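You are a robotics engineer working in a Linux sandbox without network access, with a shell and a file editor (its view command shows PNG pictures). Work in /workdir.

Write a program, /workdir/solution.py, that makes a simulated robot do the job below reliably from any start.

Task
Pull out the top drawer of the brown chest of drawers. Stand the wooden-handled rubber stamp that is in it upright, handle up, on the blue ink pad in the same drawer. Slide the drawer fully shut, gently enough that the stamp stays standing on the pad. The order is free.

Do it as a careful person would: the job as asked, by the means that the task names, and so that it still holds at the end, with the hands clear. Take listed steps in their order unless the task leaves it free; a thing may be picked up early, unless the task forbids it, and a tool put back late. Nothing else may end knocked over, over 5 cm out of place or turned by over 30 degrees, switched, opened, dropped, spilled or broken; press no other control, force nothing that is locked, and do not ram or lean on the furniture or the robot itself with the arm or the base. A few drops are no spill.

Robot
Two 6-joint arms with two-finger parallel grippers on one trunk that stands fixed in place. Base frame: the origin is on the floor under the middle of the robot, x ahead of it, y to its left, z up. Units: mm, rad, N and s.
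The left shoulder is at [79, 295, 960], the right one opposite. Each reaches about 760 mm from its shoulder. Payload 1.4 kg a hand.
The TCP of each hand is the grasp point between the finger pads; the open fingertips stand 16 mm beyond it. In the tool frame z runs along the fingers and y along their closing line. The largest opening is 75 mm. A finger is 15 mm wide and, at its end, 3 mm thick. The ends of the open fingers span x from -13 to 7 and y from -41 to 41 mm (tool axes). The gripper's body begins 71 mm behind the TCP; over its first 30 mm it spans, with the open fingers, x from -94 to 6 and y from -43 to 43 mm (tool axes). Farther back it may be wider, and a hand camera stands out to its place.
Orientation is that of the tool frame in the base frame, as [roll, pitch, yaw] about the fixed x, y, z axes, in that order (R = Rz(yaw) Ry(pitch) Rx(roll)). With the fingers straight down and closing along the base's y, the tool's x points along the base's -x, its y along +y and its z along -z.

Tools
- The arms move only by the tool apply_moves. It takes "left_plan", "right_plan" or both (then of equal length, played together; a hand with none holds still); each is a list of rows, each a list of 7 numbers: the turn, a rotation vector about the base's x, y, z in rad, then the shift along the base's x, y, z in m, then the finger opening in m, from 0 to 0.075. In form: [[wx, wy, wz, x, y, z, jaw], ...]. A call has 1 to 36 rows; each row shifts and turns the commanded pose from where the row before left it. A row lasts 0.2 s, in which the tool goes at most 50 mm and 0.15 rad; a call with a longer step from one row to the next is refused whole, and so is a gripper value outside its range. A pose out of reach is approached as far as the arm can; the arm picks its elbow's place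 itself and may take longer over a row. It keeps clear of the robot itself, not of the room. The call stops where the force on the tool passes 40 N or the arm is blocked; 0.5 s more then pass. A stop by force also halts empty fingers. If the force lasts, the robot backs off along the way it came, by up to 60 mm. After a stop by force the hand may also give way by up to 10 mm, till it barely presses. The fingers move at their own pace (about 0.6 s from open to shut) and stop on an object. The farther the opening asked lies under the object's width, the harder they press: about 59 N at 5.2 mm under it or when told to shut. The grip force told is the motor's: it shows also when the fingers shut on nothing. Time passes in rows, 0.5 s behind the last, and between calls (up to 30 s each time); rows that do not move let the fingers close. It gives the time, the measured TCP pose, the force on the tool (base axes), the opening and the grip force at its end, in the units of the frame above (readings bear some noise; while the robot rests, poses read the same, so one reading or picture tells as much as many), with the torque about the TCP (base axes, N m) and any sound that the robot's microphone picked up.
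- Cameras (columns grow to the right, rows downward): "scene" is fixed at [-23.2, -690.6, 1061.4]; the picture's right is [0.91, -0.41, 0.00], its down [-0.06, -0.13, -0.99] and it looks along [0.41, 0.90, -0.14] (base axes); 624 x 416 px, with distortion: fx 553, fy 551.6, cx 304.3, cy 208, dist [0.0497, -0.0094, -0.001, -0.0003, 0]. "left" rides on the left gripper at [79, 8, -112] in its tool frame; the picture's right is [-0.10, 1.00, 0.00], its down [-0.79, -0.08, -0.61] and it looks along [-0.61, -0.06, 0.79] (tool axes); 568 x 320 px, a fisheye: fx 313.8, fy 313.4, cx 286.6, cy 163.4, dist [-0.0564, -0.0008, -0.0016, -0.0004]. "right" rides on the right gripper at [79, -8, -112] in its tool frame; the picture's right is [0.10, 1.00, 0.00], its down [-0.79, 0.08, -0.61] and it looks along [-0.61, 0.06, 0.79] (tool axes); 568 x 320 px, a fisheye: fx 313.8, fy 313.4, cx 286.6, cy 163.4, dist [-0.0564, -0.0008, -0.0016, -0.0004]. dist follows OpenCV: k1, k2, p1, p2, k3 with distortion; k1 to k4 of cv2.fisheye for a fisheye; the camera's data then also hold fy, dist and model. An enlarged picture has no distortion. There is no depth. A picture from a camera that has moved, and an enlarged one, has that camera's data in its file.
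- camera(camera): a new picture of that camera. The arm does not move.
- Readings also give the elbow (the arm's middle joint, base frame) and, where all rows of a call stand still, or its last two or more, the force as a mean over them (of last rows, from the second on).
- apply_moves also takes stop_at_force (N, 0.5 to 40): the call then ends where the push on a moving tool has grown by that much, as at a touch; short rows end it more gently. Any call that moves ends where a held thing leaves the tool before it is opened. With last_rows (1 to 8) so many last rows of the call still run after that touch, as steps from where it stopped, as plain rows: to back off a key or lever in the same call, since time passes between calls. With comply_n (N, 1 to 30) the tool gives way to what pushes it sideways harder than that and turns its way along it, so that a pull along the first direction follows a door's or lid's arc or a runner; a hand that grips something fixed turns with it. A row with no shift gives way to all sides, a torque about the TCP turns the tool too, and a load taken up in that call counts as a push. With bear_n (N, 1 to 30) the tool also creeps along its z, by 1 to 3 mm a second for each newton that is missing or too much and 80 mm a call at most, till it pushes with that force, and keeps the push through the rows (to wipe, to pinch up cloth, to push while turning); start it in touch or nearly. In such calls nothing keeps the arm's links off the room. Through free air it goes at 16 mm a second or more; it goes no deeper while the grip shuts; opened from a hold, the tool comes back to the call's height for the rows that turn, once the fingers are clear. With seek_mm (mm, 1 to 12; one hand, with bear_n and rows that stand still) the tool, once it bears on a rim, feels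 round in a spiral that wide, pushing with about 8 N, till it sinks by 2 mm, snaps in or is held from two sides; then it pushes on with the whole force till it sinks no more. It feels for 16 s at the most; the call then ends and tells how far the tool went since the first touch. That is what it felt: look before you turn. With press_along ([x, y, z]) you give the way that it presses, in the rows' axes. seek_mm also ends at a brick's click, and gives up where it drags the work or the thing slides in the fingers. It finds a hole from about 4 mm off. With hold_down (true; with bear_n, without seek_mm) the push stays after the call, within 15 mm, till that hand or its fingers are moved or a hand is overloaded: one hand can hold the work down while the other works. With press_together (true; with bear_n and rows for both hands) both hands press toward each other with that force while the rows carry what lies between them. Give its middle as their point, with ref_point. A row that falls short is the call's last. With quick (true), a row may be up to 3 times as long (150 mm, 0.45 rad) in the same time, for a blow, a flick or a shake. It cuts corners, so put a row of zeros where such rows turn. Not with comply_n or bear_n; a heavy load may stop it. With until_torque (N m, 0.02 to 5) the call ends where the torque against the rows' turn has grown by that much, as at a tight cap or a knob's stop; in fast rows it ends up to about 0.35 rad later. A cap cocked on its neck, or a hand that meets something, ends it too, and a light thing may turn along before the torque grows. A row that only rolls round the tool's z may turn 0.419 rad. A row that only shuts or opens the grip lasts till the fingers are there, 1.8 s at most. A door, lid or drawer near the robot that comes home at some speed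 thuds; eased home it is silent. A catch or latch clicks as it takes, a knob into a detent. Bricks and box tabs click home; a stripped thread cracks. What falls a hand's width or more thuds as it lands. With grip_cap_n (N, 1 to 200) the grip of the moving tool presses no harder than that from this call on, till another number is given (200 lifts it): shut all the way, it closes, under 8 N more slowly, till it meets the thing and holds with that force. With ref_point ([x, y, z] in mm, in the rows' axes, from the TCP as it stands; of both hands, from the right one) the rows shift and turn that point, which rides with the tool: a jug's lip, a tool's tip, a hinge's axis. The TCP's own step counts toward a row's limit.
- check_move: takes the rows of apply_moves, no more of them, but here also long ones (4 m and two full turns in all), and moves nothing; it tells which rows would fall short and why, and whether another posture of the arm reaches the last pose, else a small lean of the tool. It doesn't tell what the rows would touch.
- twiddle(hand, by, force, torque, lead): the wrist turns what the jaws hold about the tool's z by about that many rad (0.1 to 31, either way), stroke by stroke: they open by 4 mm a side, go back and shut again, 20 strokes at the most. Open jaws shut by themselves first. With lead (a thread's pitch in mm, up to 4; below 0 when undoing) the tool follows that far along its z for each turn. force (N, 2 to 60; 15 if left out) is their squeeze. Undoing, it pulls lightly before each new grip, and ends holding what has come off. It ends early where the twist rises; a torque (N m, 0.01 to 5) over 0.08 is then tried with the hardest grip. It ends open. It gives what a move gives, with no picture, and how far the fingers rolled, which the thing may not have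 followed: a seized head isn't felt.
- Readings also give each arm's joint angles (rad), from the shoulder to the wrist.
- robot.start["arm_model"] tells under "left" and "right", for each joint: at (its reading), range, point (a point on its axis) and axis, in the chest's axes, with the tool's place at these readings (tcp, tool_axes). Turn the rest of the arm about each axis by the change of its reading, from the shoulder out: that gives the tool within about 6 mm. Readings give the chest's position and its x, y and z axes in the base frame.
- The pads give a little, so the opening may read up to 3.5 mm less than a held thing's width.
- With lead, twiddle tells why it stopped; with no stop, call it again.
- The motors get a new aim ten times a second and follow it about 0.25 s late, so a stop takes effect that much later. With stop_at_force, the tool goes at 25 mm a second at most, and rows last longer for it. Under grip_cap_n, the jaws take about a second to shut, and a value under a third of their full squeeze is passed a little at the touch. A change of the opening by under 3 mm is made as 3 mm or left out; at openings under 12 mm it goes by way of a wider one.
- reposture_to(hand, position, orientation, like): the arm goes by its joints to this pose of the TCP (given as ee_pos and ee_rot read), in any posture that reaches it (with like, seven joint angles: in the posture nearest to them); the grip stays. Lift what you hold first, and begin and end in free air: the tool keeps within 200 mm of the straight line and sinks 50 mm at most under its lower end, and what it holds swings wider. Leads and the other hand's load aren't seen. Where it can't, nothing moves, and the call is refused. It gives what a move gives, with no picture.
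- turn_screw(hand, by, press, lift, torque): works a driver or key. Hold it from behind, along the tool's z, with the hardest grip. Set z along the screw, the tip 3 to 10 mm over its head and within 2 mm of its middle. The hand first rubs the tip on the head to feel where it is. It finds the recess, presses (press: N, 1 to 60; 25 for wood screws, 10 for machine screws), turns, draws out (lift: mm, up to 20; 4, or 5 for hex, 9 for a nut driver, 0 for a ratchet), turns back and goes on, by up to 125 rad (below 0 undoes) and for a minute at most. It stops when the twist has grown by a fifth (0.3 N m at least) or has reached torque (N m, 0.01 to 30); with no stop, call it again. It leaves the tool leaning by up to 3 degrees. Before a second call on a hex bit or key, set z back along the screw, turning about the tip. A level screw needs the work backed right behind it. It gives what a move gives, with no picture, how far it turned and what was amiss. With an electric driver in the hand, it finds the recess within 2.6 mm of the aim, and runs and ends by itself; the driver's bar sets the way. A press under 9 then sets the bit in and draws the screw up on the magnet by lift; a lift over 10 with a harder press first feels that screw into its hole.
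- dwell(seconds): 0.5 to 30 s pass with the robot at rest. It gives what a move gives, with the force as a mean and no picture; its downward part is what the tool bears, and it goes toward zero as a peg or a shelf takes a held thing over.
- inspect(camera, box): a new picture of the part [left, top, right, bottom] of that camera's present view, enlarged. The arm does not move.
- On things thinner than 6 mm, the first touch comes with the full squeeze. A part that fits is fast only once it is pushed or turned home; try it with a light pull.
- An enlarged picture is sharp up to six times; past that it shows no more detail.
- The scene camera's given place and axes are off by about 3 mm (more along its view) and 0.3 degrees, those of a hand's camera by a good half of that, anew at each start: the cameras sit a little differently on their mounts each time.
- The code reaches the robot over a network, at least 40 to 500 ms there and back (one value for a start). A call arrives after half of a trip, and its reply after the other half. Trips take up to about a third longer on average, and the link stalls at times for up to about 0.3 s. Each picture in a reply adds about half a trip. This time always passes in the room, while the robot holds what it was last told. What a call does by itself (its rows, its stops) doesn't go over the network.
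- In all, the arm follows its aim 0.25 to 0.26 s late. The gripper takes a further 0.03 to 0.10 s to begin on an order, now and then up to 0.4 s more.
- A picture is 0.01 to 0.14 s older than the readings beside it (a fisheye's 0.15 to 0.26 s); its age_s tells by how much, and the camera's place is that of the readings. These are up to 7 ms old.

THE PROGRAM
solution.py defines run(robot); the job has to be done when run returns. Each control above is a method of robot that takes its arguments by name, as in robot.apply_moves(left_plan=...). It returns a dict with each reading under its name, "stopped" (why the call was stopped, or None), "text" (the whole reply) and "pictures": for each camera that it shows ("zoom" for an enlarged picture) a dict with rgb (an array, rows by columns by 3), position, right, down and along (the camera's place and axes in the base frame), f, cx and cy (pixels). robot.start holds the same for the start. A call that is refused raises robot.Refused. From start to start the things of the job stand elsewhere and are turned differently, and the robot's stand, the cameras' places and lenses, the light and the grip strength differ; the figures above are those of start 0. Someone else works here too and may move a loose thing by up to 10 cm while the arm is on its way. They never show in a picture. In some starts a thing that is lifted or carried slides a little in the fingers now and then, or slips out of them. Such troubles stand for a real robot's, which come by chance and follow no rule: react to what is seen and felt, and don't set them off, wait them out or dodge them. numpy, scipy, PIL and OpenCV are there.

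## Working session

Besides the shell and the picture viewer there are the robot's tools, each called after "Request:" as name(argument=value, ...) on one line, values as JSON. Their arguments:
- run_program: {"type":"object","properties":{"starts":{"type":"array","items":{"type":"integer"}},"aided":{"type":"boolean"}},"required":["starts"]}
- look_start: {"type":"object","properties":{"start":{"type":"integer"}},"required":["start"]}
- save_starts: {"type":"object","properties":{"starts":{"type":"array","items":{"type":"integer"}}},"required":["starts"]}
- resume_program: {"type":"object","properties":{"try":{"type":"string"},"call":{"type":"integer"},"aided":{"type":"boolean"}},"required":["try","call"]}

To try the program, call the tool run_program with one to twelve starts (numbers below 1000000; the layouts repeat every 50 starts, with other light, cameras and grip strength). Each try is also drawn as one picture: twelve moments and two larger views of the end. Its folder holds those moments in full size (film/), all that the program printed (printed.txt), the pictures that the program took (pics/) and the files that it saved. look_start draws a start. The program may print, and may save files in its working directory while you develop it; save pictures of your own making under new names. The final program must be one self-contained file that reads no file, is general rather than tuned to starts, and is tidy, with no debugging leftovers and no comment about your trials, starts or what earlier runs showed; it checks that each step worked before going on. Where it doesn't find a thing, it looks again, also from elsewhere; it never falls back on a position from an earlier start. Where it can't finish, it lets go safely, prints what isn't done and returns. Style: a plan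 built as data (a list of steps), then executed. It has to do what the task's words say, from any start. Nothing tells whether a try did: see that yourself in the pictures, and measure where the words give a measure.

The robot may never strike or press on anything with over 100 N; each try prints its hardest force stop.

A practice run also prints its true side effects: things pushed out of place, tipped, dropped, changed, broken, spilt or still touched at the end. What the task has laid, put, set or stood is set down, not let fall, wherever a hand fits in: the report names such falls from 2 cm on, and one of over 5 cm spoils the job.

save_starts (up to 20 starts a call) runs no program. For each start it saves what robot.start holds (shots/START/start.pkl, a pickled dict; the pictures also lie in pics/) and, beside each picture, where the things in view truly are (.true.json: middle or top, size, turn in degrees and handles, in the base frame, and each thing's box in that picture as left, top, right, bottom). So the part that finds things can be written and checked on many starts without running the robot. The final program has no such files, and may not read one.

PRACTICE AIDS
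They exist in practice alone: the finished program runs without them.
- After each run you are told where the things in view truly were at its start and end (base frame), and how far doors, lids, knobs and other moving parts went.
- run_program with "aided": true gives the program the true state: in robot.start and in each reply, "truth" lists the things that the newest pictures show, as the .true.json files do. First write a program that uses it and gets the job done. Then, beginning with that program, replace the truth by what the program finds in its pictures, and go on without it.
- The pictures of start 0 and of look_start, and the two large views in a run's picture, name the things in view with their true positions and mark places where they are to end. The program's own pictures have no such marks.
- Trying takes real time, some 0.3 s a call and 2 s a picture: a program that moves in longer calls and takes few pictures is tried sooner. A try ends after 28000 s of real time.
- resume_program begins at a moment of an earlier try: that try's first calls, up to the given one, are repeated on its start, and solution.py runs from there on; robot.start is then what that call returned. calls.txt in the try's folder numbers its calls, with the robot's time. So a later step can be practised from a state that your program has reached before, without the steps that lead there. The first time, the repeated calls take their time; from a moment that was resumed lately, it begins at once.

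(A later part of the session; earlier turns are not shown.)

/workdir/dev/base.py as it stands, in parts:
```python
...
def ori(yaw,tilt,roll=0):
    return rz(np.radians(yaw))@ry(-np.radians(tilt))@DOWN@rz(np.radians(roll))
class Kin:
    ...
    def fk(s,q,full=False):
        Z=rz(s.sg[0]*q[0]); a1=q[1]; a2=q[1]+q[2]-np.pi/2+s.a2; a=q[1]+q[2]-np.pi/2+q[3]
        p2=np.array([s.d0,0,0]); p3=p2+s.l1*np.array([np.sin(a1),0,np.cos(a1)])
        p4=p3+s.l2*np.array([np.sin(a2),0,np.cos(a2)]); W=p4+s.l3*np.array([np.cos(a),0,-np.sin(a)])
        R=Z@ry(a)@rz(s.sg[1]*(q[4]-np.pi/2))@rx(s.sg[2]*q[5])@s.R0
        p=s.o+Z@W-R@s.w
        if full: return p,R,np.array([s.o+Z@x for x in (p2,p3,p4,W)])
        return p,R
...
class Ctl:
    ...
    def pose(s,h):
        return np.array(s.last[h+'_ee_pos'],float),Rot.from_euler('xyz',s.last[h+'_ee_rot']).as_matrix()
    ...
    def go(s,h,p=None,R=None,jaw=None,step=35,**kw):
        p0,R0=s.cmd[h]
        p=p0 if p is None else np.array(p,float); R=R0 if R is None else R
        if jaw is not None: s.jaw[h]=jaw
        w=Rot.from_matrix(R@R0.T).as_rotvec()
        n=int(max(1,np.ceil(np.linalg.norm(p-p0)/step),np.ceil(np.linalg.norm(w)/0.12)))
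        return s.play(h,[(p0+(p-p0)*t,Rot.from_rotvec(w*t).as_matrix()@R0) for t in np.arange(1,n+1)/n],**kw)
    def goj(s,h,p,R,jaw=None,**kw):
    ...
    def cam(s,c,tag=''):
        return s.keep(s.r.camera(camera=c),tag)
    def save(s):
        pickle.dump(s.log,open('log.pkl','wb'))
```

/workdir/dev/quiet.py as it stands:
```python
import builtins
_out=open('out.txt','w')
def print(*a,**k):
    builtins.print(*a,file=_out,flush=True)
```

Request:
run_program(starts=[1,2,6,7,9,10,11,12,14,15,16,18], aided=true)

```text
start 1: the program ran to its end; ended at 30 s after 22 calls; force stops 0; side effects: none; picture: runs/008_start1/film.png
truly, at the start (base frame, mm): top chest drawer middle [805.0, -50.0, 810.0], slid to 0.0 (shut 0.0, open 343.0); heel strap middle [700.0, 230.0, 1015.0], turned to 0.0 degrees (shut 0.0, open 150.0); heel strap middle [700.0, 140.0, 1015.0], turned to 0.0 degrees (shut 0.0, open 150.0); right finished sandal middle [751.0, 229.0, 991.0], turned 0.0 degrees; left finished sandal middle [751.0, 141.0, 991.0], turned 0.0 degrees
truly, at the end (base frame, mm): top chest drawer middle [591.0, -50.0, 810.0], slid to 213.6 (shut 0.0, open 343.0); size stamp middle [510.0, 87.0, 808.0], turned -162.0 degrees; ink pad middle [678.0, 166.0, 777.0], turned 136.0 degrees
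truly, parts that move: top chest drawer slides from 0 (shut) to 343 (open) mm: 0 at the start, 0 to 213.6 on the way, 213.6 at the end; heel strap turns from 0 (shut) to 150 (open) degrees: 0 at the start, 0 to 0 on the way, 0 at the end; heel strap turns from 0 (shut) to 150 (open) degrees: 0 at the start, 0 to 0 on the way, 0 at the end; second chest drawer slides from 0 (shut) to 343 (open) mm: 0 at the start, 0 to 0 on the way, 0 at the end; heel strap turns from 0 (shut) to 150 (open) degrees: 0 at the start, 0 to 0 on the way, 0 at the end

start 2: the program crashed; ended at 25 s after 20 calls; force stops 0; side effects: none; picture: runs/008_start2/film.png
truly, at the start (base frame, mm): top chest drawer middle [805.0, 0.0, 810.0], slid to 0.0 (shut 0.0, open 343.0); heel strap middle [700.0, 280.0, 1015.0], turned to 0.0 degrees (shut 0.0, open 150.0); heel strap middle [700.0, 190.0, 1015.0], turned to 0.0 degrees (shut 0.0, open 150.0)
truly, at the end (base frame, mm): top chest drawer middle [591.0, 0.0, 810.0], slid to 213.7 (shut 0.0, open 343.0); size stamp middle [557.0, 10.0, 808.0], turned -175.0 degrees; ink pad middle [609.0, 178.0, 777.0], turned -28.0 degrees; tape measure middle [565.0, -219.0, 803.0], turned -70.0 degrees
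truly, parts that move: top chest drawer slides from 0 (shut) to 343 (open) mm: 0 at the start, 0 to 213.7 on the way, 213.7 at the end; heel strap turns from 0 (shut) to 150 (open) degrees: 0 at the start, 0 to 0 on the way, 0 at the end; heel strap turns from 0 (shut) to 150 (open) degrees: 0 at the start, 0 to 0 on the way, 0 at the end; second chest drawer slides from 0 (shut) to 343 (open) mm: 0 at the start, 0 to 0 on the way, 0 at the end; heel strap turns from 0 (shut) to 150 (open) degrees: 0 at the start, 0 to 0 on the way, 0 at the end
Traceback (most recent call last):
  File "solution.py", line 184, in run
    now=seen['top chest drawer']['now']; print('now',now,'dmax',dmax)
        ~~~~^^^^^^^^^^^^^^^^^^^^
KeyError: 'top chest drawer'

start 6: the program ran to its end; ended at 27 s after 21 calls; force stops 0; side effects: none; picture: runs/008_start6/film.png
truly, at the start (base frame, mm): top chest drawer middle [755.0, -100.0, 810.0], slid to 0.0 (shut 0.0, open 343.0); heel strap middle [650.0, 90.0, 1015.0], turned to 0.0 degrees (shut 0.0, open 150.0); heel strap middle [650.0, 180.0, 1015.0], turned to 0.0 degrees (shut 0.0, open 150.0); left finished sandal middle [701.0, 91.0, 991.0], turned 0.0 degrees; right finished sandal middle [701.0, 179.0, 991.0], turned 0.0 degrees; index card middle [720.0, -180.0, 951.0], turned -90.0 degrees
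truly, at the end (base frame, mm): top chest drawer middle [564.0, -100.0, 810.0], slid to 190.4 (shut 0.0, open 343.0); heel strap middle [650.0, 180.0, 1015.0], turned to 0.0 degrees (shut 0.0, open 150.0)
truly, parts that move: top chest drawer slides from 0 (shut) to 343 (open) mm: 0 at the start, 0 to 190.4 on the way, 190.4 at the end; heel strap turns from 0 (shut) to 150 (open) degrees: 0 at the start, 0 to 0 on the way, 0 at the end; heel strap turns from 0 (shut) to 150 (open) degrees: 0 at the start, 0 to 0 on the way, 0 at the end; heel strap turns from 0 (shut) to 150 (open) degrees: 0 at the start, 0 to 0 on the way, 0 at the end; second chest drawer slides from 0 (shut) to 343 (open) mm: 0 at the start, 0 to 0 on the way, 0 at the end

start 7: the program ran to its end; ended at 32 s after 21 calls; force stops 0; side effects: none; picture: runs/008_start7/film.png
truly, at the start (base frame, mm): top chest drawer middle [755.0, 0.0, 810.0], slid to 0.0 (shut 0.0, open 343.0); heel strap middle [650.0, 280.0, 1015.0], turned to 0.0 degrees (shut 0.0, open 150.0); heel strap middle [650.0, 190.0, 1015.0], turned to 0.0 degrees (shut 0.0, open 150.0); right finished sandal middle [701.0, 279.0, 991.0], turned 0.0 degrees; left finished sandal middle [701.0, 191.0, 991.0], turned 0.0 degrees
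truly, at the end (base frame, mm): top chest drawer middle [541.0, 0.0, 810.0], slid to 214.2 (shut 0.0, open 343.0); size stamp middle [478.0, -55.0, 808.0], turned 102.0 degrees; ink pad middle [571.0, 169.0, 777.0], turned -70.0 degrees; heel strap middle [650.0, 280.0, 1015.0], turned to 0.0 degrees (shut 0.0, open 150.0); tape measure middle [565.0, -250.0, 803.0], turned -70.0 degrees; heel strap middle [650.0, 190.0, 1015.0], turned to 0.0 degrees (shut 0.0, open 150.0)
truly, parts that move: top chest drawer slides from 0 (shut) to 343 (open) mm: 0 at the start, 0 to 214.2 on the way, 214.2 at the end; heel strap turns from 0 (shut) to 150 (open) degrees: 0 at the start, 0 to 0 on the way, 0 at the end; heel strap turns from 0 (shut) to 150 (open) degrees: 0 at the start, 0 to 0 on the way, 0 at the end; second chest drawer slides from 0 (shut) to 343 (open) mm: 0 at the start, 0 to 0 on the way, 0 at the end

start 9: the program crashed; ended at 24 s after 20 calls; force stops 0; side effects: none; picture: runs/008_start9/film.png
truly, at the start (base frame, mm): top chest drawer middle [805.0, 0.0, 810.0], slid to 0.0 (shut 0.0, open 343.0); heel strap middle [700.0, 280.0, 1015.0], turned to 0.0 degrees (shut 0.0, open 150.0); heel strap middle [700.0, 190.0, 1015.0], turned to 0.0 degrees (shut 0.0, open 150.0)
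truly, at the end (base frame, mm): top chest drawer middle [589.0, 0.0, 810.0], slid to 215.4 (shut 0.0, open 343.0); size stamp middle [581.0, 68.0, 808.0], turned 115.0 degrees; ink pad middle [590.0, 249.0, 777.0], turned 163.0 degrees
truly, parts that move: top chest drawer slides from 0 (shut) to 343 (open) mm: 0 at the start, 0 to 215.4 on the way, 215.4 at the end; heel strap turns from 0 (shut) to 150 (open) degrees: 0 at the start, 0 to 0 on the way, 0 at the end; heel strap turns from 0 (shut) to 150 (open) degrees: 0 at the start, 0 to 0 on the way, 0 at the end; second chest drawer slides from 0 (shut) to 343 (open) mm: 0 at the start, 0 to 0 on the way, 0 at the end
Traceback (most recent call last):
  File "solution.py", line 184, in run
    now=seen['top chest drawer']['now']; print('now',now,'dmax',dmax)
        ~~~~^^^^^^^^^^^^^^^^^^^^
KeyError: 'top chest drawer'

start 10: the program ran to its end; ended at 35 s after 21 calls; force stops 0; side effects: none; picture: runs/008_start10/film.png
truly, at the start (base frame, mm): top chest drawer middle [755.0, -100.0, 810.0], slid to 0.0 (shut 0.0, open 343.0); heel strap middle [650.0, 90.0, 1015.0], turned to 0.0 degrees (shut 0.0, open 150.0); heel strap middle [650.0, 180.0, 1015.0], turned to 0.0 degrees (shut 0.0, open 150.0); left finished sandal middle [701.0, 91.0, 991.0], turned 0.0 degrees; right finished sandal middle [701.0, 179.0, 991.0], turned 0.0 degrees; index card middle [720.0, -180.0, 951.0], turned -90.0 degrees; marker pen middle [680.0, -370.0, 959.0], turned -80.0 degrees
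truly, at the end (base frame, mm): top chest drawer middle [561.0, -100.0, 810.0], slid to 194.0 (shut 0.0, open 343.0); size stamp middle [652.0, -191.0, 808.0], turned -105.0 degrees; ink pad middle [513.0, -70.0, 777.0], turned -174.0 degrees; tape measure middle [575.0, -350.0, 803.0], turned -70.0 degrees; heel strap middle [650.0, 180.0, 1015.0], turned to 0.0 degrees (shut 0.0, open 150.0)
truly, parts that move: top chest drawer slides from 0 (shut) to 343 (open) mm: 0 at the start, 0 to 194 on the way, 194 at the end; heel strap turns from 0 (shut) to 150 (open) degrees: 0 at the start, 0 to 0 on the way, 0 at the end; heel strap turns from 0 (shut) to 150 (open) degrees: 0 at the start, 0 to 0 on the way, 0 at the end; heel strap turns from 0 (shut) to 150 (open) degrees: 0 at the start, 0 to 0 on the way, 0 at the end; second chest drawer slides from 0 (shut) to 343 (open) mm: 0 at the start, 0 to 0 on the way, 0 at the end

start 11: the program ran to its end; ended at 31 s after 21 calls; force stops 0; side effects: none; picture: runs/008_start11/film.png
truly, at the start (base frame, mm): top chest drawer middle [755.0, -50.0, 810.0], slid to 0.0 (shut 0.0, open 343.0); heel strap middle [650.0, 230.0, 1015.0], turned to 0.0 degrees (shut 0.0, open 150.0); heel strap middle [650.0, 140.0, 1015.0], turned to 0.0 degrees (shut 0.0, open 150.0); right finished sandal middle [701.0, 229.0, 991.0], turned 0.0 degrees; left finished sandal middle [701.0, 141.0, 991.0], turned 0.0 degrees; index card middle [720.0, -130.0, 951.0], turned -90.0 degrees; marker pen middle [680.0, -320.0, 959.0], turned -80.0 degrees
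truly, at the end (base frame, mm): top chest drawer middle [541.0, -50.0, 810.0], slid to 213.8 (shut 0.0, open 343.0); size stamp middle [539.0, 7.0, 808.0], turned 105.0 degrees; ink pad middle [575.0, 146.0, 777.0], turned -19.0 degrees; tape measure middle [515.0, -149.0, 803.0], turned -70.0 degrees; heel strap middle [650.0, 230.0, 1015.0], turned to 0.0 degrees (shut 0.0, open 150.0)
truly, parts that move: top chest drawer slides from 0 (shut) to 343 (open) mm: 0 at the start, 0 to 213.8 on the way, 213.8 at the end; heel strap turns from 0 (shut) to 150 (open) degrees: 0 at the start, 0 to 0 on the way, 0 at the end; heel strap turns from 0 (shut) to 150 (open) degrees: 0 at the start, 0 to 0 on the way, 0 at the end; second chest drawer slides from 0 (shut) to 343 (open) mm: 0 at the start, 0 to 0 on the way, 0 at the end; heel strap turns from 0 (shut) to 150 (open) degrees: 0 at the start, 0 to 0 on the way, 0 at the end

start 12: the program crashed; ended at 31 s after 20 calls; force stops 0; side effects: none; picture: runs/008_start12/film.png
truly, at the start (base frame, mm): top chest drawer middle [805.0, 0.0, 810.0], slid to 0.0 (shut 0.0, open 343.0); heel strap middle [700.0, 280.0, 1015.0], turned to 0.0 degrees (shut 0.0, open 150.0); heel strap middle [700.0, 190.0, 1015.0], turned to 0.0 degrees (shut 0.0, open 150.0); right finished sandal middle [751.0, 279.0, 991.0], turned 0.0 degrees
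truly, at the end (base frame, mm): top chest drawer middle [591.0, 0.0, 810.0], slid to 213.8 (shut 0.0, open 343.0); size stamp middle [542.0, 80.0, 808.0], turned 169.0 degrees; ink pad middle [572.0, 212.0, 777.0], turned 1.0 degrees
truly, parts that move: top chest drawer slides from 0 (shut) to 343 (open) mm: 0 at the start, 0 to 213.8 on the way, 213.8 at the end; heel strap turns from 0 (shut) to 150 (open) degrees: 0 at the start, 0 to 0 on the way, 0 at the end; heel strap turns from 0 (shut) to 150 (open) degrees: 0 at the start, 0 to 0 on the way, 0 at the end; second chest drawer slides from 0 (shut) to 343 (open) mm: 0 at the start, 0 to 0 on the way, 0 at the end
Traceback (most recent call last):
  File "solution.py", line 184, in run
    now=seen['top chest drawer']['now']; print('now',now,'dmax',dmax)
        ~~~~^^^^^^^^^^^^^^^^^^^^
KeyError: 'top chest drawer'

start 14: the program ran to its end; ended at 25 s after 21 calls; force stops 0; side effects: none; picture: runs/008_start14/film.png
truly, at the start (base frame, mm): top chest drawer middle [705.0, 0.0, 810.0], slid to 0.0 (shut 0.0, open 343.0); heel strap middle [600.0, 190.0, 1015.0], turned to 0.0 degrees (shut 0.0, open 150.0); heel strap middle [600.0, 280.0, 1015.0], turned to 0.0 degrees (shut 0.0, open 150.0); left finished sandal middle [651.0, 191.0, 991.0], turned 0.0 degrees; right finished sandal middle [651.0, 279.0, 991.0], turned 0.0 degrees; index card middle [670.0, -80.0, 951.0], turned -90.0 degrees; marker pen middle [630.0, -270.0, 959.0], turned -80.0 degrees
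truly, at the end (base frame, mm): top chest drawer middle [539.0, 0.0, 810.0], slid to 166.1 (shut 0.0, open 343.0); size stamp middle [602.0, -170.0, 808.0], turned -54.0 degrees; ink pad middle [573.0, 62.0, 777.0], turned 154.0 degrees; heel strap middle [600.0, 280.0, 1015.0], turned to 0.0 degrees (shut 0.0, open 150.0); heel strap middle [600.0, 190.0, 1015.0], turned to 0.0 degrees (shut 0.0, open 150.0); marker pen middle [630.0, -270.0, 959.0], turned -80.0 degrees; right finished sandal middle [651.0, 279.0, 991.0], turned 0.0 degrees
truly, parts that move: top chest drawer slides from 0 (shut) to 343 (open) mm: 0 at the start, 0 to 166.1 on the way, 166.1 at the end; heel strap turns from 0 (shut) to 150 (open) degrees: 0 at the start, 0 to 0 on the way, 0 at the end; heel strap turns from 0 (shut) to 150 (open) degrees: 0 at the start, 0 to 0 on the way, 0 at the end; kitchen scale tare button slides from 0 (shut) to 2 (open) mm: -0 at the start, -0 to -0 on the way, -0 at the end; second chest drawer slides from 0 (shut) to 343 (open) mm: 0 at the start, 0 to 0 on the way, 0 at the end

start 15: the program crashed; ended at 30 s after 20 calls; force stops 0; side effects: none; picture: runs/008_start15/film.png
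truly, at the start (base frame, mm): top chest drawer middle [805.0, -50.0, 810.0], slid to 0.0 (shut 0.0, open 343.0); heel strap middle [700.0, 230.0, 1015.0], turned to 0.0 degrees (shut 0.0, open 150.0); heel strap middle [700.0, 140.0, 1015.0], turned to 0.0 degrees (shut 0.0, open 150.0); right finished sandal middle [751.0, 229.0, 991.0], turned 0.0 degrees; left finished sandal middle [751.0, 141.0, 991.0], turned 0.0 degrees
truly, at the end (base frame, mm): top chest drawer middle [592.0, -50.0, 810.0], slid to 212.5 (shut 0.0, open 343.0); size stamp middle [566.0, -27.0, 808.0], turned 143.0 degrees; tape measure middle [566.0, -188.0, 803.0], turned -70.0 degrees
truly, parts that move: top chest drawer slides from 0 (shut) to 343 (open) mm: 0 at the start, 0 to 212.5 on the way, 212.5 at the end; heel strap turns from 0 (shut) to 150 (open) degrees: 0 at the start, 0 to 0 on the way, 0 at the end; heel strap turns from 0 (shut) to 150 (open) degrees: 0 at the start, 0 to 0 on the way, 0 at the end; second chest drawer slides from 0 (shut) to 343 (open) mm: 0 at the start, 0 to 0 on the way, 0 at the end
Traceback (most recent call last):
  File "solution.py", line 184, in run
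    now=seen['top chest drawer']['now']; print('now',now,'dmax',dmax)
        ~~~~^^^^^^^^^^^^^^^^^^^^
KeyError: 'top chest drawer'

start 16: the program ran to its end; ended at 24 s after 21 calls; force stops 0; side effects: none; picture: runs/008_start16/film.png
truly, at the start (base frame, mm): top chest drawer middle [705.0, 0.0, 810.0], slid to 0.0 (shut 0.0, open 343.0); heel strap middle [600.0, 280.0, 1015.0], turned to 0.0 degrees (shut 0.0, open 150.0); heel strap middle [600.0, 190.0, 1015.0], turned to 0.0 degrees (shut 0.0, open 150.0); right finished sandal middle [651.0, 279.0, 991.0], turned 0.0 degrees; left finished sandal middle [651.0, 191.0, 991.0], turned 0.0 degrees; index card middle [670.0, -80.0, 951.0], turned -90.0 degrees
truly, at the end (base frame, mm): top chest drawer middle [539.0, 0.0, 810.0], slid to 166.2 (shut 0.0, open 343.0); ink pad middle [603.0, 200.0, 777.0], turned -92.0 degrees; heel strap middle [600.0, 280.0, 1015.0], turned to 0.0 degrees (shut 0.0, open 150.0); heel strap middle [600.0, 190.0, 1015.0], turned to 0.0 degrees (shut 0.0, open 150.0); marker pen middle [630.0, -270.0, 959.0], turned -80.0 degrees; right finished sandal middle [651.0, 279.0, 991.0], turned 0.0 degrees
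truly, parts that move: top chest drawer slides from 0 (shut) to 343 (open) mm: 0 at the start, 0 to 166.2 on the way, 166.2 at the end; heel strap turns from 0 (shut) to 150 (open) degrees: 0 at the start, 0 to 0 on the way, 0 at the end; heel strap turns from 0 (shut) to 150 (open) degrees: 0 at the start, 0 to 0 on the way, 0 at the end; kitchen scale tare button slides from 0 (shut) to 2 (open) mm: -0 at the start, -0 to -0 on the way, -0 at the end; second chest drawer slides from 0 (shut) to 343 (open) mm: 0 at the start, 0 to 0 on the way, 0 at the end

start 18: the program ran to its end; ended at 34 s after 22 calls; force stops 0; side effects: none; picture: runs/008_start18/film.png
truly, at the start (base frame, mm): top chest drawer middle [710.0, -215.0, 810.0], slid to 0.0 (shut 0.0, open 343.0); marker pen middle [467.0, -354.0, 959.0], turned -125.0 degrees; index card middle [629.0, -247.0, 951.0], turned -135.0 degrees; kitchen scale tare button middle [494.0, -473.0, 969.0], slid to -0.0 (shut 0.0, open 2.0)
truly, at the end (base frame, mm): top chest drawer middle [566.0, -71.0, 810.0], slid to 204.3 (shut 0.0, open 343.0); size stamp middle [575.0, -198.0, 808.0], turned 109.0 degrees; ink pad middle [733.0, -93.0, 777.0], turned -2.0 degrees; marker pen middle [467.0, -354.0, 959.0], turned -125.0 degrees; tape measure middle [395.0, -253.0, 803.0], turned -115.0 degrees; bundle of vamps middle [223.0, -676.0, 964.0], turned -45.0 degrees; index card middle [629.0, -247.0, 951.0], turned -135.0 degrees; kitchen scale middle [594.0, -495.0, 959.0], turned -135.0 degrees
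truly, parts that move: top chest drawer slides from 0 (shut) to 343 (open) mm: 0 at the start, 0 to 204.3 on the way, 204.3 at the end; kitchen scale tare button slides from 0 (shut) to 2 (open) mm: -0 at the start, -0 to -0 on the way, -0 at the end; second chest drawer slides from 0 (shut) to 343 (open) mm: 0 at the start, 0 to 0 on the way, 0 at the end; heel strap turns from 0 (shut) to 150 (open) degrees: 0 at the start, 0 to 0 on the way, 0 at the end
```

```bash
cd /workdir; cat > dev/lay.py <<'E'
import pickle,glob,re,numpy as np,json
out={}
for f in sorted(glob.glob('/workdir/runs/*/log.pkl')):
    st=int(re.search(r'start(\d+)',f).group(1))%50
    if int(f.split('/')[-2][:3])>12: continue
    L=pickle.load(open(f,'rb')); O=None; now=None; rec=out.setdefault(st,{})
    for tag,r in L:
        T={t['name']:t for t in r.get('truth',[])}
        if 'top chest drawer' in T:
            D=T['top chest drawer']; H=np.array(D['handles']); v=H[0]-H[1]; v/=np.linalg.norm(v); u=np.array([v[1],-v[0],0]); yaw=np.degrees(np.arctan2(u[1],u[0]))
            O=H.mean(0); now=D['now']; rec['chest']=[*(O+now*u)[:2].round().tolist(),round(yaw)]
        if tag=='view':
          for n in('size stamp','ink pad','tape measure'):
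            if n in T:
                d=np.array(T[n]['centre'])-O; rec[n]=[round(d@u),round(d@v),round((T[n]['yaw']-yaw+180)%360-180),T[n]['tilt']]
for k in sorted(out): print(k,out[k])
json.dump(out,open('/workdir/dev/layouts.json','w'))
E
python3 dev/lay.py
```

```text
0 {'chest': [585.0, 0.0, 0], 'size stamp': [103, -146, -48, 0], 'ink pad': [212, 28, -155, 0], 'tape measure': [143, -281, -70, 1]}
1 {'chest': [635.0, -50.0, 0], 'size stamp': [89, 137, -162, 0], 'ink pad': [257, 216, 136, 0], 'tape measure': [144, -90, -70, 1]}
2 {'chest': [635.0, 0.0, 0]}
3 {'chest': [585.0, -50.0, 0]}
4 {'chest': [590.0, -590.0, -45], 'size stamp': [175, 18, -73, 0], 'ink pad': [344, 187, -175, 0], 'tape measure': [267, -250, -70, 1]}
5 {'chest': [591.0, -96.0, -45]}
6 {'chest': [585.0, -100.0, 0], 'size stamp': [148, -183, 84, 0], 'ink pad': [131, 168, 13, 0], 'tape measure': [143, -303, -70, 1]}
7 {'chest': [585.0, 0.0, 0], 'size stamp': [107, -55, 102, 0], 'ink pad': [200, 169, -70, 0], 'tape measure': [194, -250, -70, 1]}
8 {'chest': [535.0, -50.0, 0], 'size stamp': [166, 14, -133, 0], 'ink pad': [229, 163, 68, 0], 'tape measure': [143, -108, -70, 1]}
9 {'chest': [635.0, 0.0, 0]}
10 {'chest': [585.0, -100.0, 0], 'size stamp': [261, -91, -105, 0], 'ink pad': [122, 30, -174, 0], 'tape measure': [184, -250, -70, 1]}
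11 {'chest': [585.0, -50.0, 0], 'size stamp': [168, 57, 105, 0], 'ink pad': [204, 196, -19, 0], 'tape measure': [144, -99, -70, 1]}
12 {'chest': [635.0, 0.0, 0]}
13 {'chest': [534.0, -100.0, 0], 'size stamp': [206, -39, 158, 0], 'tape measure': [268, -250, -70, 1], 'ink pad': [253, 190, 75, 0]}
14 {'chest': [535.0, 0.0, 0], 'size stamp': [233, -170, -54, 0], 'ink pad': [204, 62, 154, 0], 'tape measure': [315, -250, -70, 1]}
15 {'chest': [635.0, -51.0, 0]}
16 {'chest': [535.0, 0.0, 0], 'size stamp': [113, 82, 42, 0], 'ink pad': [234, 200, -92, 0], 'tape measure': [143, -137, -70, 1]}
18 {'chest': [590.0, -95.0, -45], 'size stamp': [266, -83, 154, 0], 'ink pad': [303, 103, 43, 0], 'tape measure': [177, -250, -70, 1]}
```

```bash
cd /workdir; cat > dev/e6.py <<'E'
CAM={'left':np.array([79,8,-112.]),'right':np.array([79,-8,-112.])}
PARK=np.array([0,-0.6,1.9,1.35,np.pi/2,0])
def run(robot):
    c=Ctl(robot)
    try:
        tr={t['name']:t for t in robot.start['truth']}
        D=tr['top chest drawer']; H=np.array(D['handles']); v=H[0]-H[1]; v/=np.linalg.norm(v); u=np.array([v[1],-v[0],0]); yaw=np.degrees(np.arctan2(u[1],u[0]))
        h='left'; R=ori(yaw,64)
        c.goj('right',*c.K['right'].fk(PARK),tag='park')
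        def now():
            r=c.cam('scene'); return [t for t in r['truth'] if t['name']=='top chest drawer'][0]['now']
        d=0
        for k,steps in ((H[1],[120]),(H[0],[230,250,260,270,280,290,300])):
            k=k-d*u; d0=d
            c.goj(h,k-90*u+[0,0,20],R,tag='pre',jaw=75)
            c.go(h,k+[0,0,-2],R,tag='at',step=15)
            c.go(h,jaw=0,tag='grip')
            for s in steps:
                r=c.go(h,k-(s-d0)*u+[0,0,-2],R,tag='pull',step=6); d=now(); print('now',d)
                if np.linalg.norm(r[h+'_force'])>30: break
            m,M=c.pose(h)
            c.go(h,m,R,tag='relax',step=10)
            c.go(h,jaw=70,tag='open')
            c.go(h,m-70*u+[0,0,20],R,tag='back')
        c.cam('scene')
    finally: c.save()
E
cat dev/quiet.py dev/base.py dev/camlib.py dev/e6.py > solution.py
```

```text
(no output)
```

Request:
run_program(starts=[5], aided=true)

```text
start 5: the program ran to its end; ended at 44 s after 30 calls; force stops 2, the hardest at 42 N; side effects: none; picture: runs/009_start5/film.png
truly, at the start (base frame, mm): top chest drawer middle [710.0, -215.0, 810.0], slid to 0.0 (shut 0.0, open 343.0); marker pen middle [467.0, -354.0, 959.0], turned -125.0 degrees; index card middle [629.0, -247.0, 951.0], turned -135.0 degrees; kitchen scale tare button middle [494.0, -473.0, 969.0], slid to -0.0 (shut 0.0, open 2.0)
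truly, at the end (base frame, mm): top chest drawer middle [537.0, -42.0, 810.0], slid to 245.9 (shut 0.0, open 343.0); size stamp middle [610.0, -228.0, 808.0], turned -125.0 degrees; ink pad middle [695.0, -34.0, 777.0], turned 98.0 degrees; marker pen middle [467.0, -354.0, 959.0], turned -125.0 degrees; kitchen scale tare button middle [494.0, -473.0, 969.0], slid to -0.0 (shut 0.0, open 2.0); tape measure middle [479.0, -338.0, 803.0], turned -115.0 degrees; bundle of vamps middle [223.0, -676.0, 964.0], turned -45.0 degrees; heel strap middle [770.0, -7.0, 1015.0], turned to 0.0 degrees (shut 0.0, open 150.0); index card middle [629.0, -247.0, 951.0], turned -135.0 degrees; heel strap middle [834.0, 57.0, 1015.0], turned to 0.0 degrees (shut 0.0, open 150.0); kitchen scale middle [594.0, -495.0, 959.0], turned -135.0 degrees
truly, parts that move: top chest drawer slides from 0 (shut) to 343 (open) mm: 0 at the start, 0 to 245.9 on the way, 245.9 at the end; kitchen scale tare button slides from 0 (shut) to 2 (open) mm: -0 at the start, -0 to -0 on the way, -0 at the end; second chest drawer slides from 0 (shut) to 343 (open) mm: 0 at the start, 0 to 0 on the way, 0 at the end; heel strap turns from 0 (shut) to 150 (open) degrees: 0 at the start, 0 to 0 on the way, 0 at the end; heel strap turns from 0 (shut) to 150 (open) degrees: 0 at the start, 0 to 0 on the way, 0 at the end; heel strap turns from 0 (shut) to 150 (open) degrees: 0 at the start, 0 to 0 on the way, 0 at the end
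```

```bash
cd /workdir; cut -c1-220 runs/009_start5/out.txt | tail -22
```

```text
open left t 16.9 cmd [ 363.9 -174.5  836.6] err [ 0.3  0.3 -1.4] rot [-0.1  0.1 -0.7] F [-1.6, 3.0, -0.4] w 69.8 0.0 stop None []
back left t 18.1 cmd [ 314.4 -125.   856.6] err [ 3.6 -0.4 -4.8] rot [ 0.8   0.41 -0.16] F [3.4, -3.7, -2.4] w 69.8 0.0 stop None []
pre left t 21.2 cmd [596.95 183.05 851.  ] err [ 1.15 -1.35  3.4 ] rot [ 0.24 -0.24  0.29] F [-6.0, -0.9, 1.6] w 74.8 0.1 stop None []
at left t 23.3 cmd [660.59 119.41 829.  ] err [ 1.41 -0.91  5.8 ] rot [ 0.03 -0.93 -0.19] F [-10.6, 3.2, 1.8] w 74.8 0.1 stop None []
grip left t 25.1 cmd [660.59 119.41 829.  ] err [-1.49 -5.51  4.6 ] rot [-0.52 -0.04 -1.23] F [-0.3, 0.5, 3.1] w 33.8 50.9 stop None []
pull left t 30.1 cmd [570.37 209.63 829.  ] err [ 13.03 -15.63   5.  ] rot [-0.69 -3.04 -0.48] F [15.3, -6.0, -2.1] w 33.8 51.4 stop None []
now 209.0
pull left t 31.9 cmd [556.22 223.78 829.  ] err [ 14.18 -15.68   4.3 ] rot [-0.34 -2.83 -0.44] F [14.8, -8.9, -2.7] w 33.8 50.6 stop None []
now 227.7
pull left t 33.5 cmd [549.15 230.85 829.  ] err [ 15.25 -16.75   4.  ] rot [-0.3 -2.8 -0.5] F [15.7, -7.6, -2.3] w 33.8 51.3 stop None []
now 236.0
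pull left t 34.8 cmd [542.08 237.92 829.  ] err [ 15.52 -16.22   3.9 ] rot [-0.14 -2.72 -0.4 ] F [17.5, -9.3, -3.6] w 33.8 51.2 stop None []
now 245.9
pull left t 36.1 cmd [535.01 244.99 829.  ] err [ 22.39 -22.29   4.1 ] rot [ 0.05 -3.47 -0.32] F [24.8, -12.3, -7.6] w 34.0 51.3 stop None []
now 245.9
pull left t 37.6 cmd [527.94 252.06 829.  ] err [ 29.66 -31.76   3.1 ] rot [ 0.11 -4.58 -0.45] F [-2.6, -1.8, 0.8] w 34.0 51.3 stop stopped in row 2 (left hand): the force on the tool passed its limit at 42 N (the readin
now 245.9
pull left t 39.9 cmd [520.87 259.13 829.  ] err [ 36.63 -38.63   3.2 ] rot [ 0.17 -5.14 -0.5 ] F [-1.7, -0.6, -0.6] w 34.0 51.1 stop stopped in row 8 (left hand): the force on the tool passed its limit at 42 N (the readi
now 245.9
relax left t 41.0 cmd [557.5 220.5 832.2] err [ 0.1 -0.6 -0.5] rot [ 0.49 -1.1  -0.87] F [-1.1, -2.4, -0.2] w 33.8 51.5 stop None []
open left t 42.1 cmd [557.5 220.5 832.2] err [-2.2  1.7 -3.4] rot [ 0.4   0.33 -0.5 ] F [2.1, -0.9, -2.3] w 69.8 0.0 stop None []
back left t 43.4 cmd [508.  270.  852.2] err [ 2.3  4.8 -2.6] rot [0.26 0.47 0.45] F [5.7, -0.2, -4.2] w 69.8 0.1 stop None []
```

View /workdir/runs/009_start5/film.png

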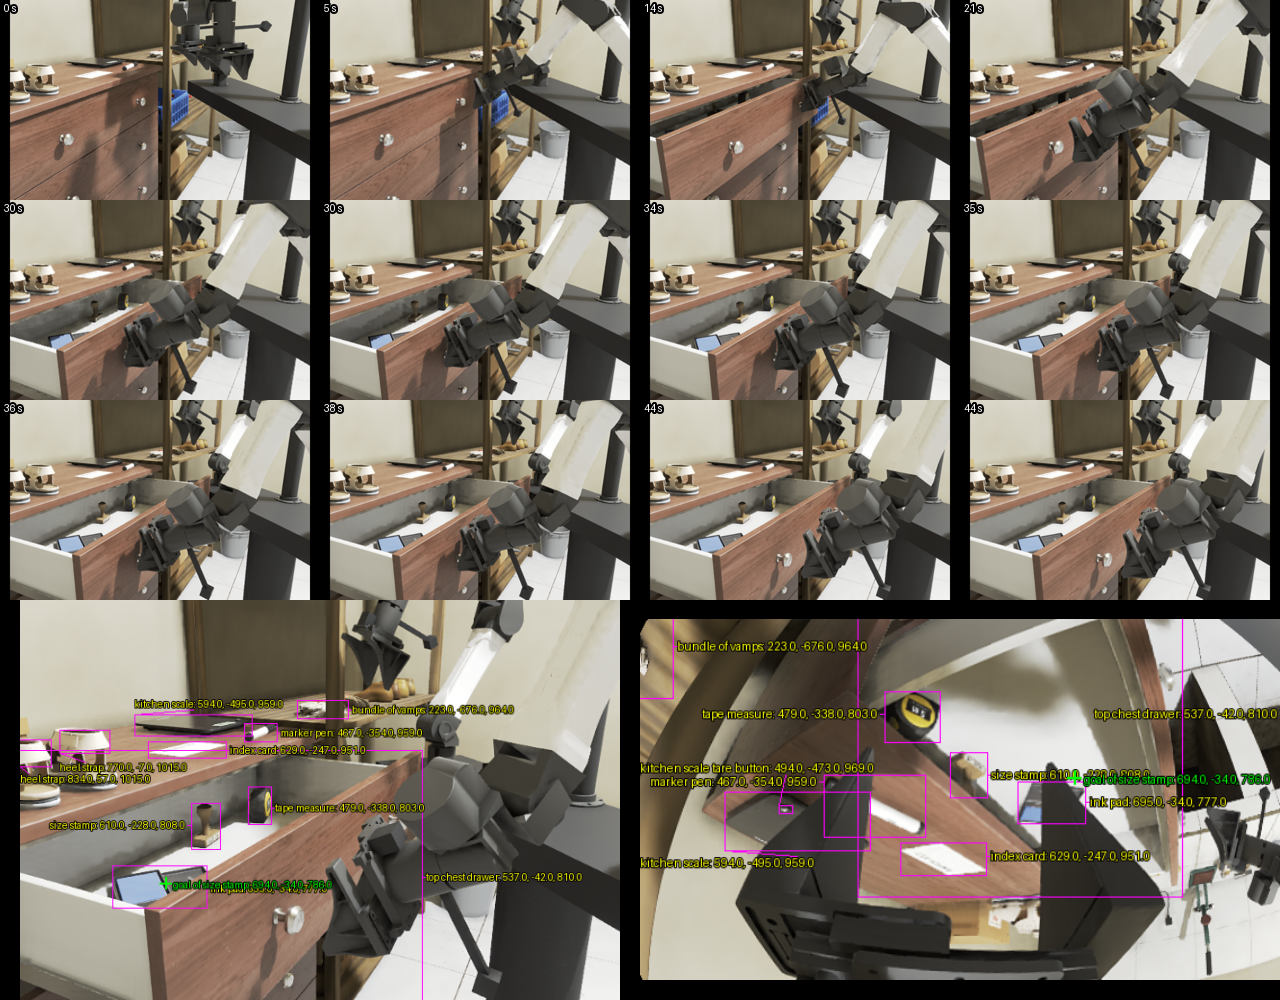

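```bash
cd /workdir; cat > dev/knob.py <<'E'
from camlib import *
def redness(rgb,s=0.8):
    f=cv2.GaussianBlur(rgb.astype('f4'),(0,0),s)+6
    return np.log(f[...,0]/f[...,1])
def knob_blobs(rgb,size=45):
    red=redness(rgb)
    k=cv2.getStructuringElement(cv2.MORPH_ELLIPSE,(size,size))
    back=cv2.morphologyEx(red,cv2.MORPH_CLOSE,k)
    med=cv2.medianBlur(np.clip(red*200+60,0,255).astype('u1'),size)/200.-.3
    mask=((red<0.5*med+0.01)&(med>0.13)).astype('u1')
    mask=cv2.morphologyEx(mask,cv2.MORPH_OPEN,np.ones((3,3),'u1'))
    out=[]
    for c in cv2.findContours(mask,cv2.RETR_LIST,cv2.CHAIN_APPROX_NONE)[0]:
        if len(c)<10: continue
        m=np.zeros_like(mask); cv2.drawContours(m,[c],-1,1,-1)
        dt=cv2.distanceTransform(m,cv2.DIST_L2,5); r=dt.max()
        if r<2.5 or m.sum()>2.2*np.pi*r*r or mask[m>0].mean()<.6: continue
        ys,xs=np.nonzero(dt>0.6*r); x,y=xs.mean(),ys.mean()
        a=np.linspace(0,2*np.pi,24,endpoint=False)
        ring=cv2.remap(red,np.array([[x+(1.7*r+2)*np.cos(a)],[y+(1.7*r+2)*np.sin(a)]],'f4').transpose(1,2,0),None,cv2.INTER_LINEAR,borderMode=cv2.BORDER_REPLICATE)[0]
        if np.quantile(ring,.3)<0.12 or rgb[m>0].mean()<45: continue
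        out.append((x,y,np.sqrt(m.sum()/np.pi)))
    return out,mask
E
cat > dev/t5.py <<'E'
from knob import *
import pickle
ims=[]
for i in [1,4,5,9,17,22]:
    s=pickle.load(open(f'../shots/{i}/start.pkl','rb'))
    for c in ['left','right','scene']:
        rgb=s['pictures'][c]['rgb']; B,m=knob_blobs(rgb); im=rgb.copy()
        for x,y,r in B: cv2.circle(im,(int(x*16),int(y*16)),int(r*16),(0,255,0),1,cv2.LINE_AA,4)
        if c=='scene': im=im[96:,28:596]
        ims.append(im)
cv2.imwrite('../pics/m.png',np.vstack([np.hstack(ims[i:i+3]) for i in range(0,len(ims),3)])[...,::-1])
E
cd dev; python3 t5.py
```

```text
(no output)
```

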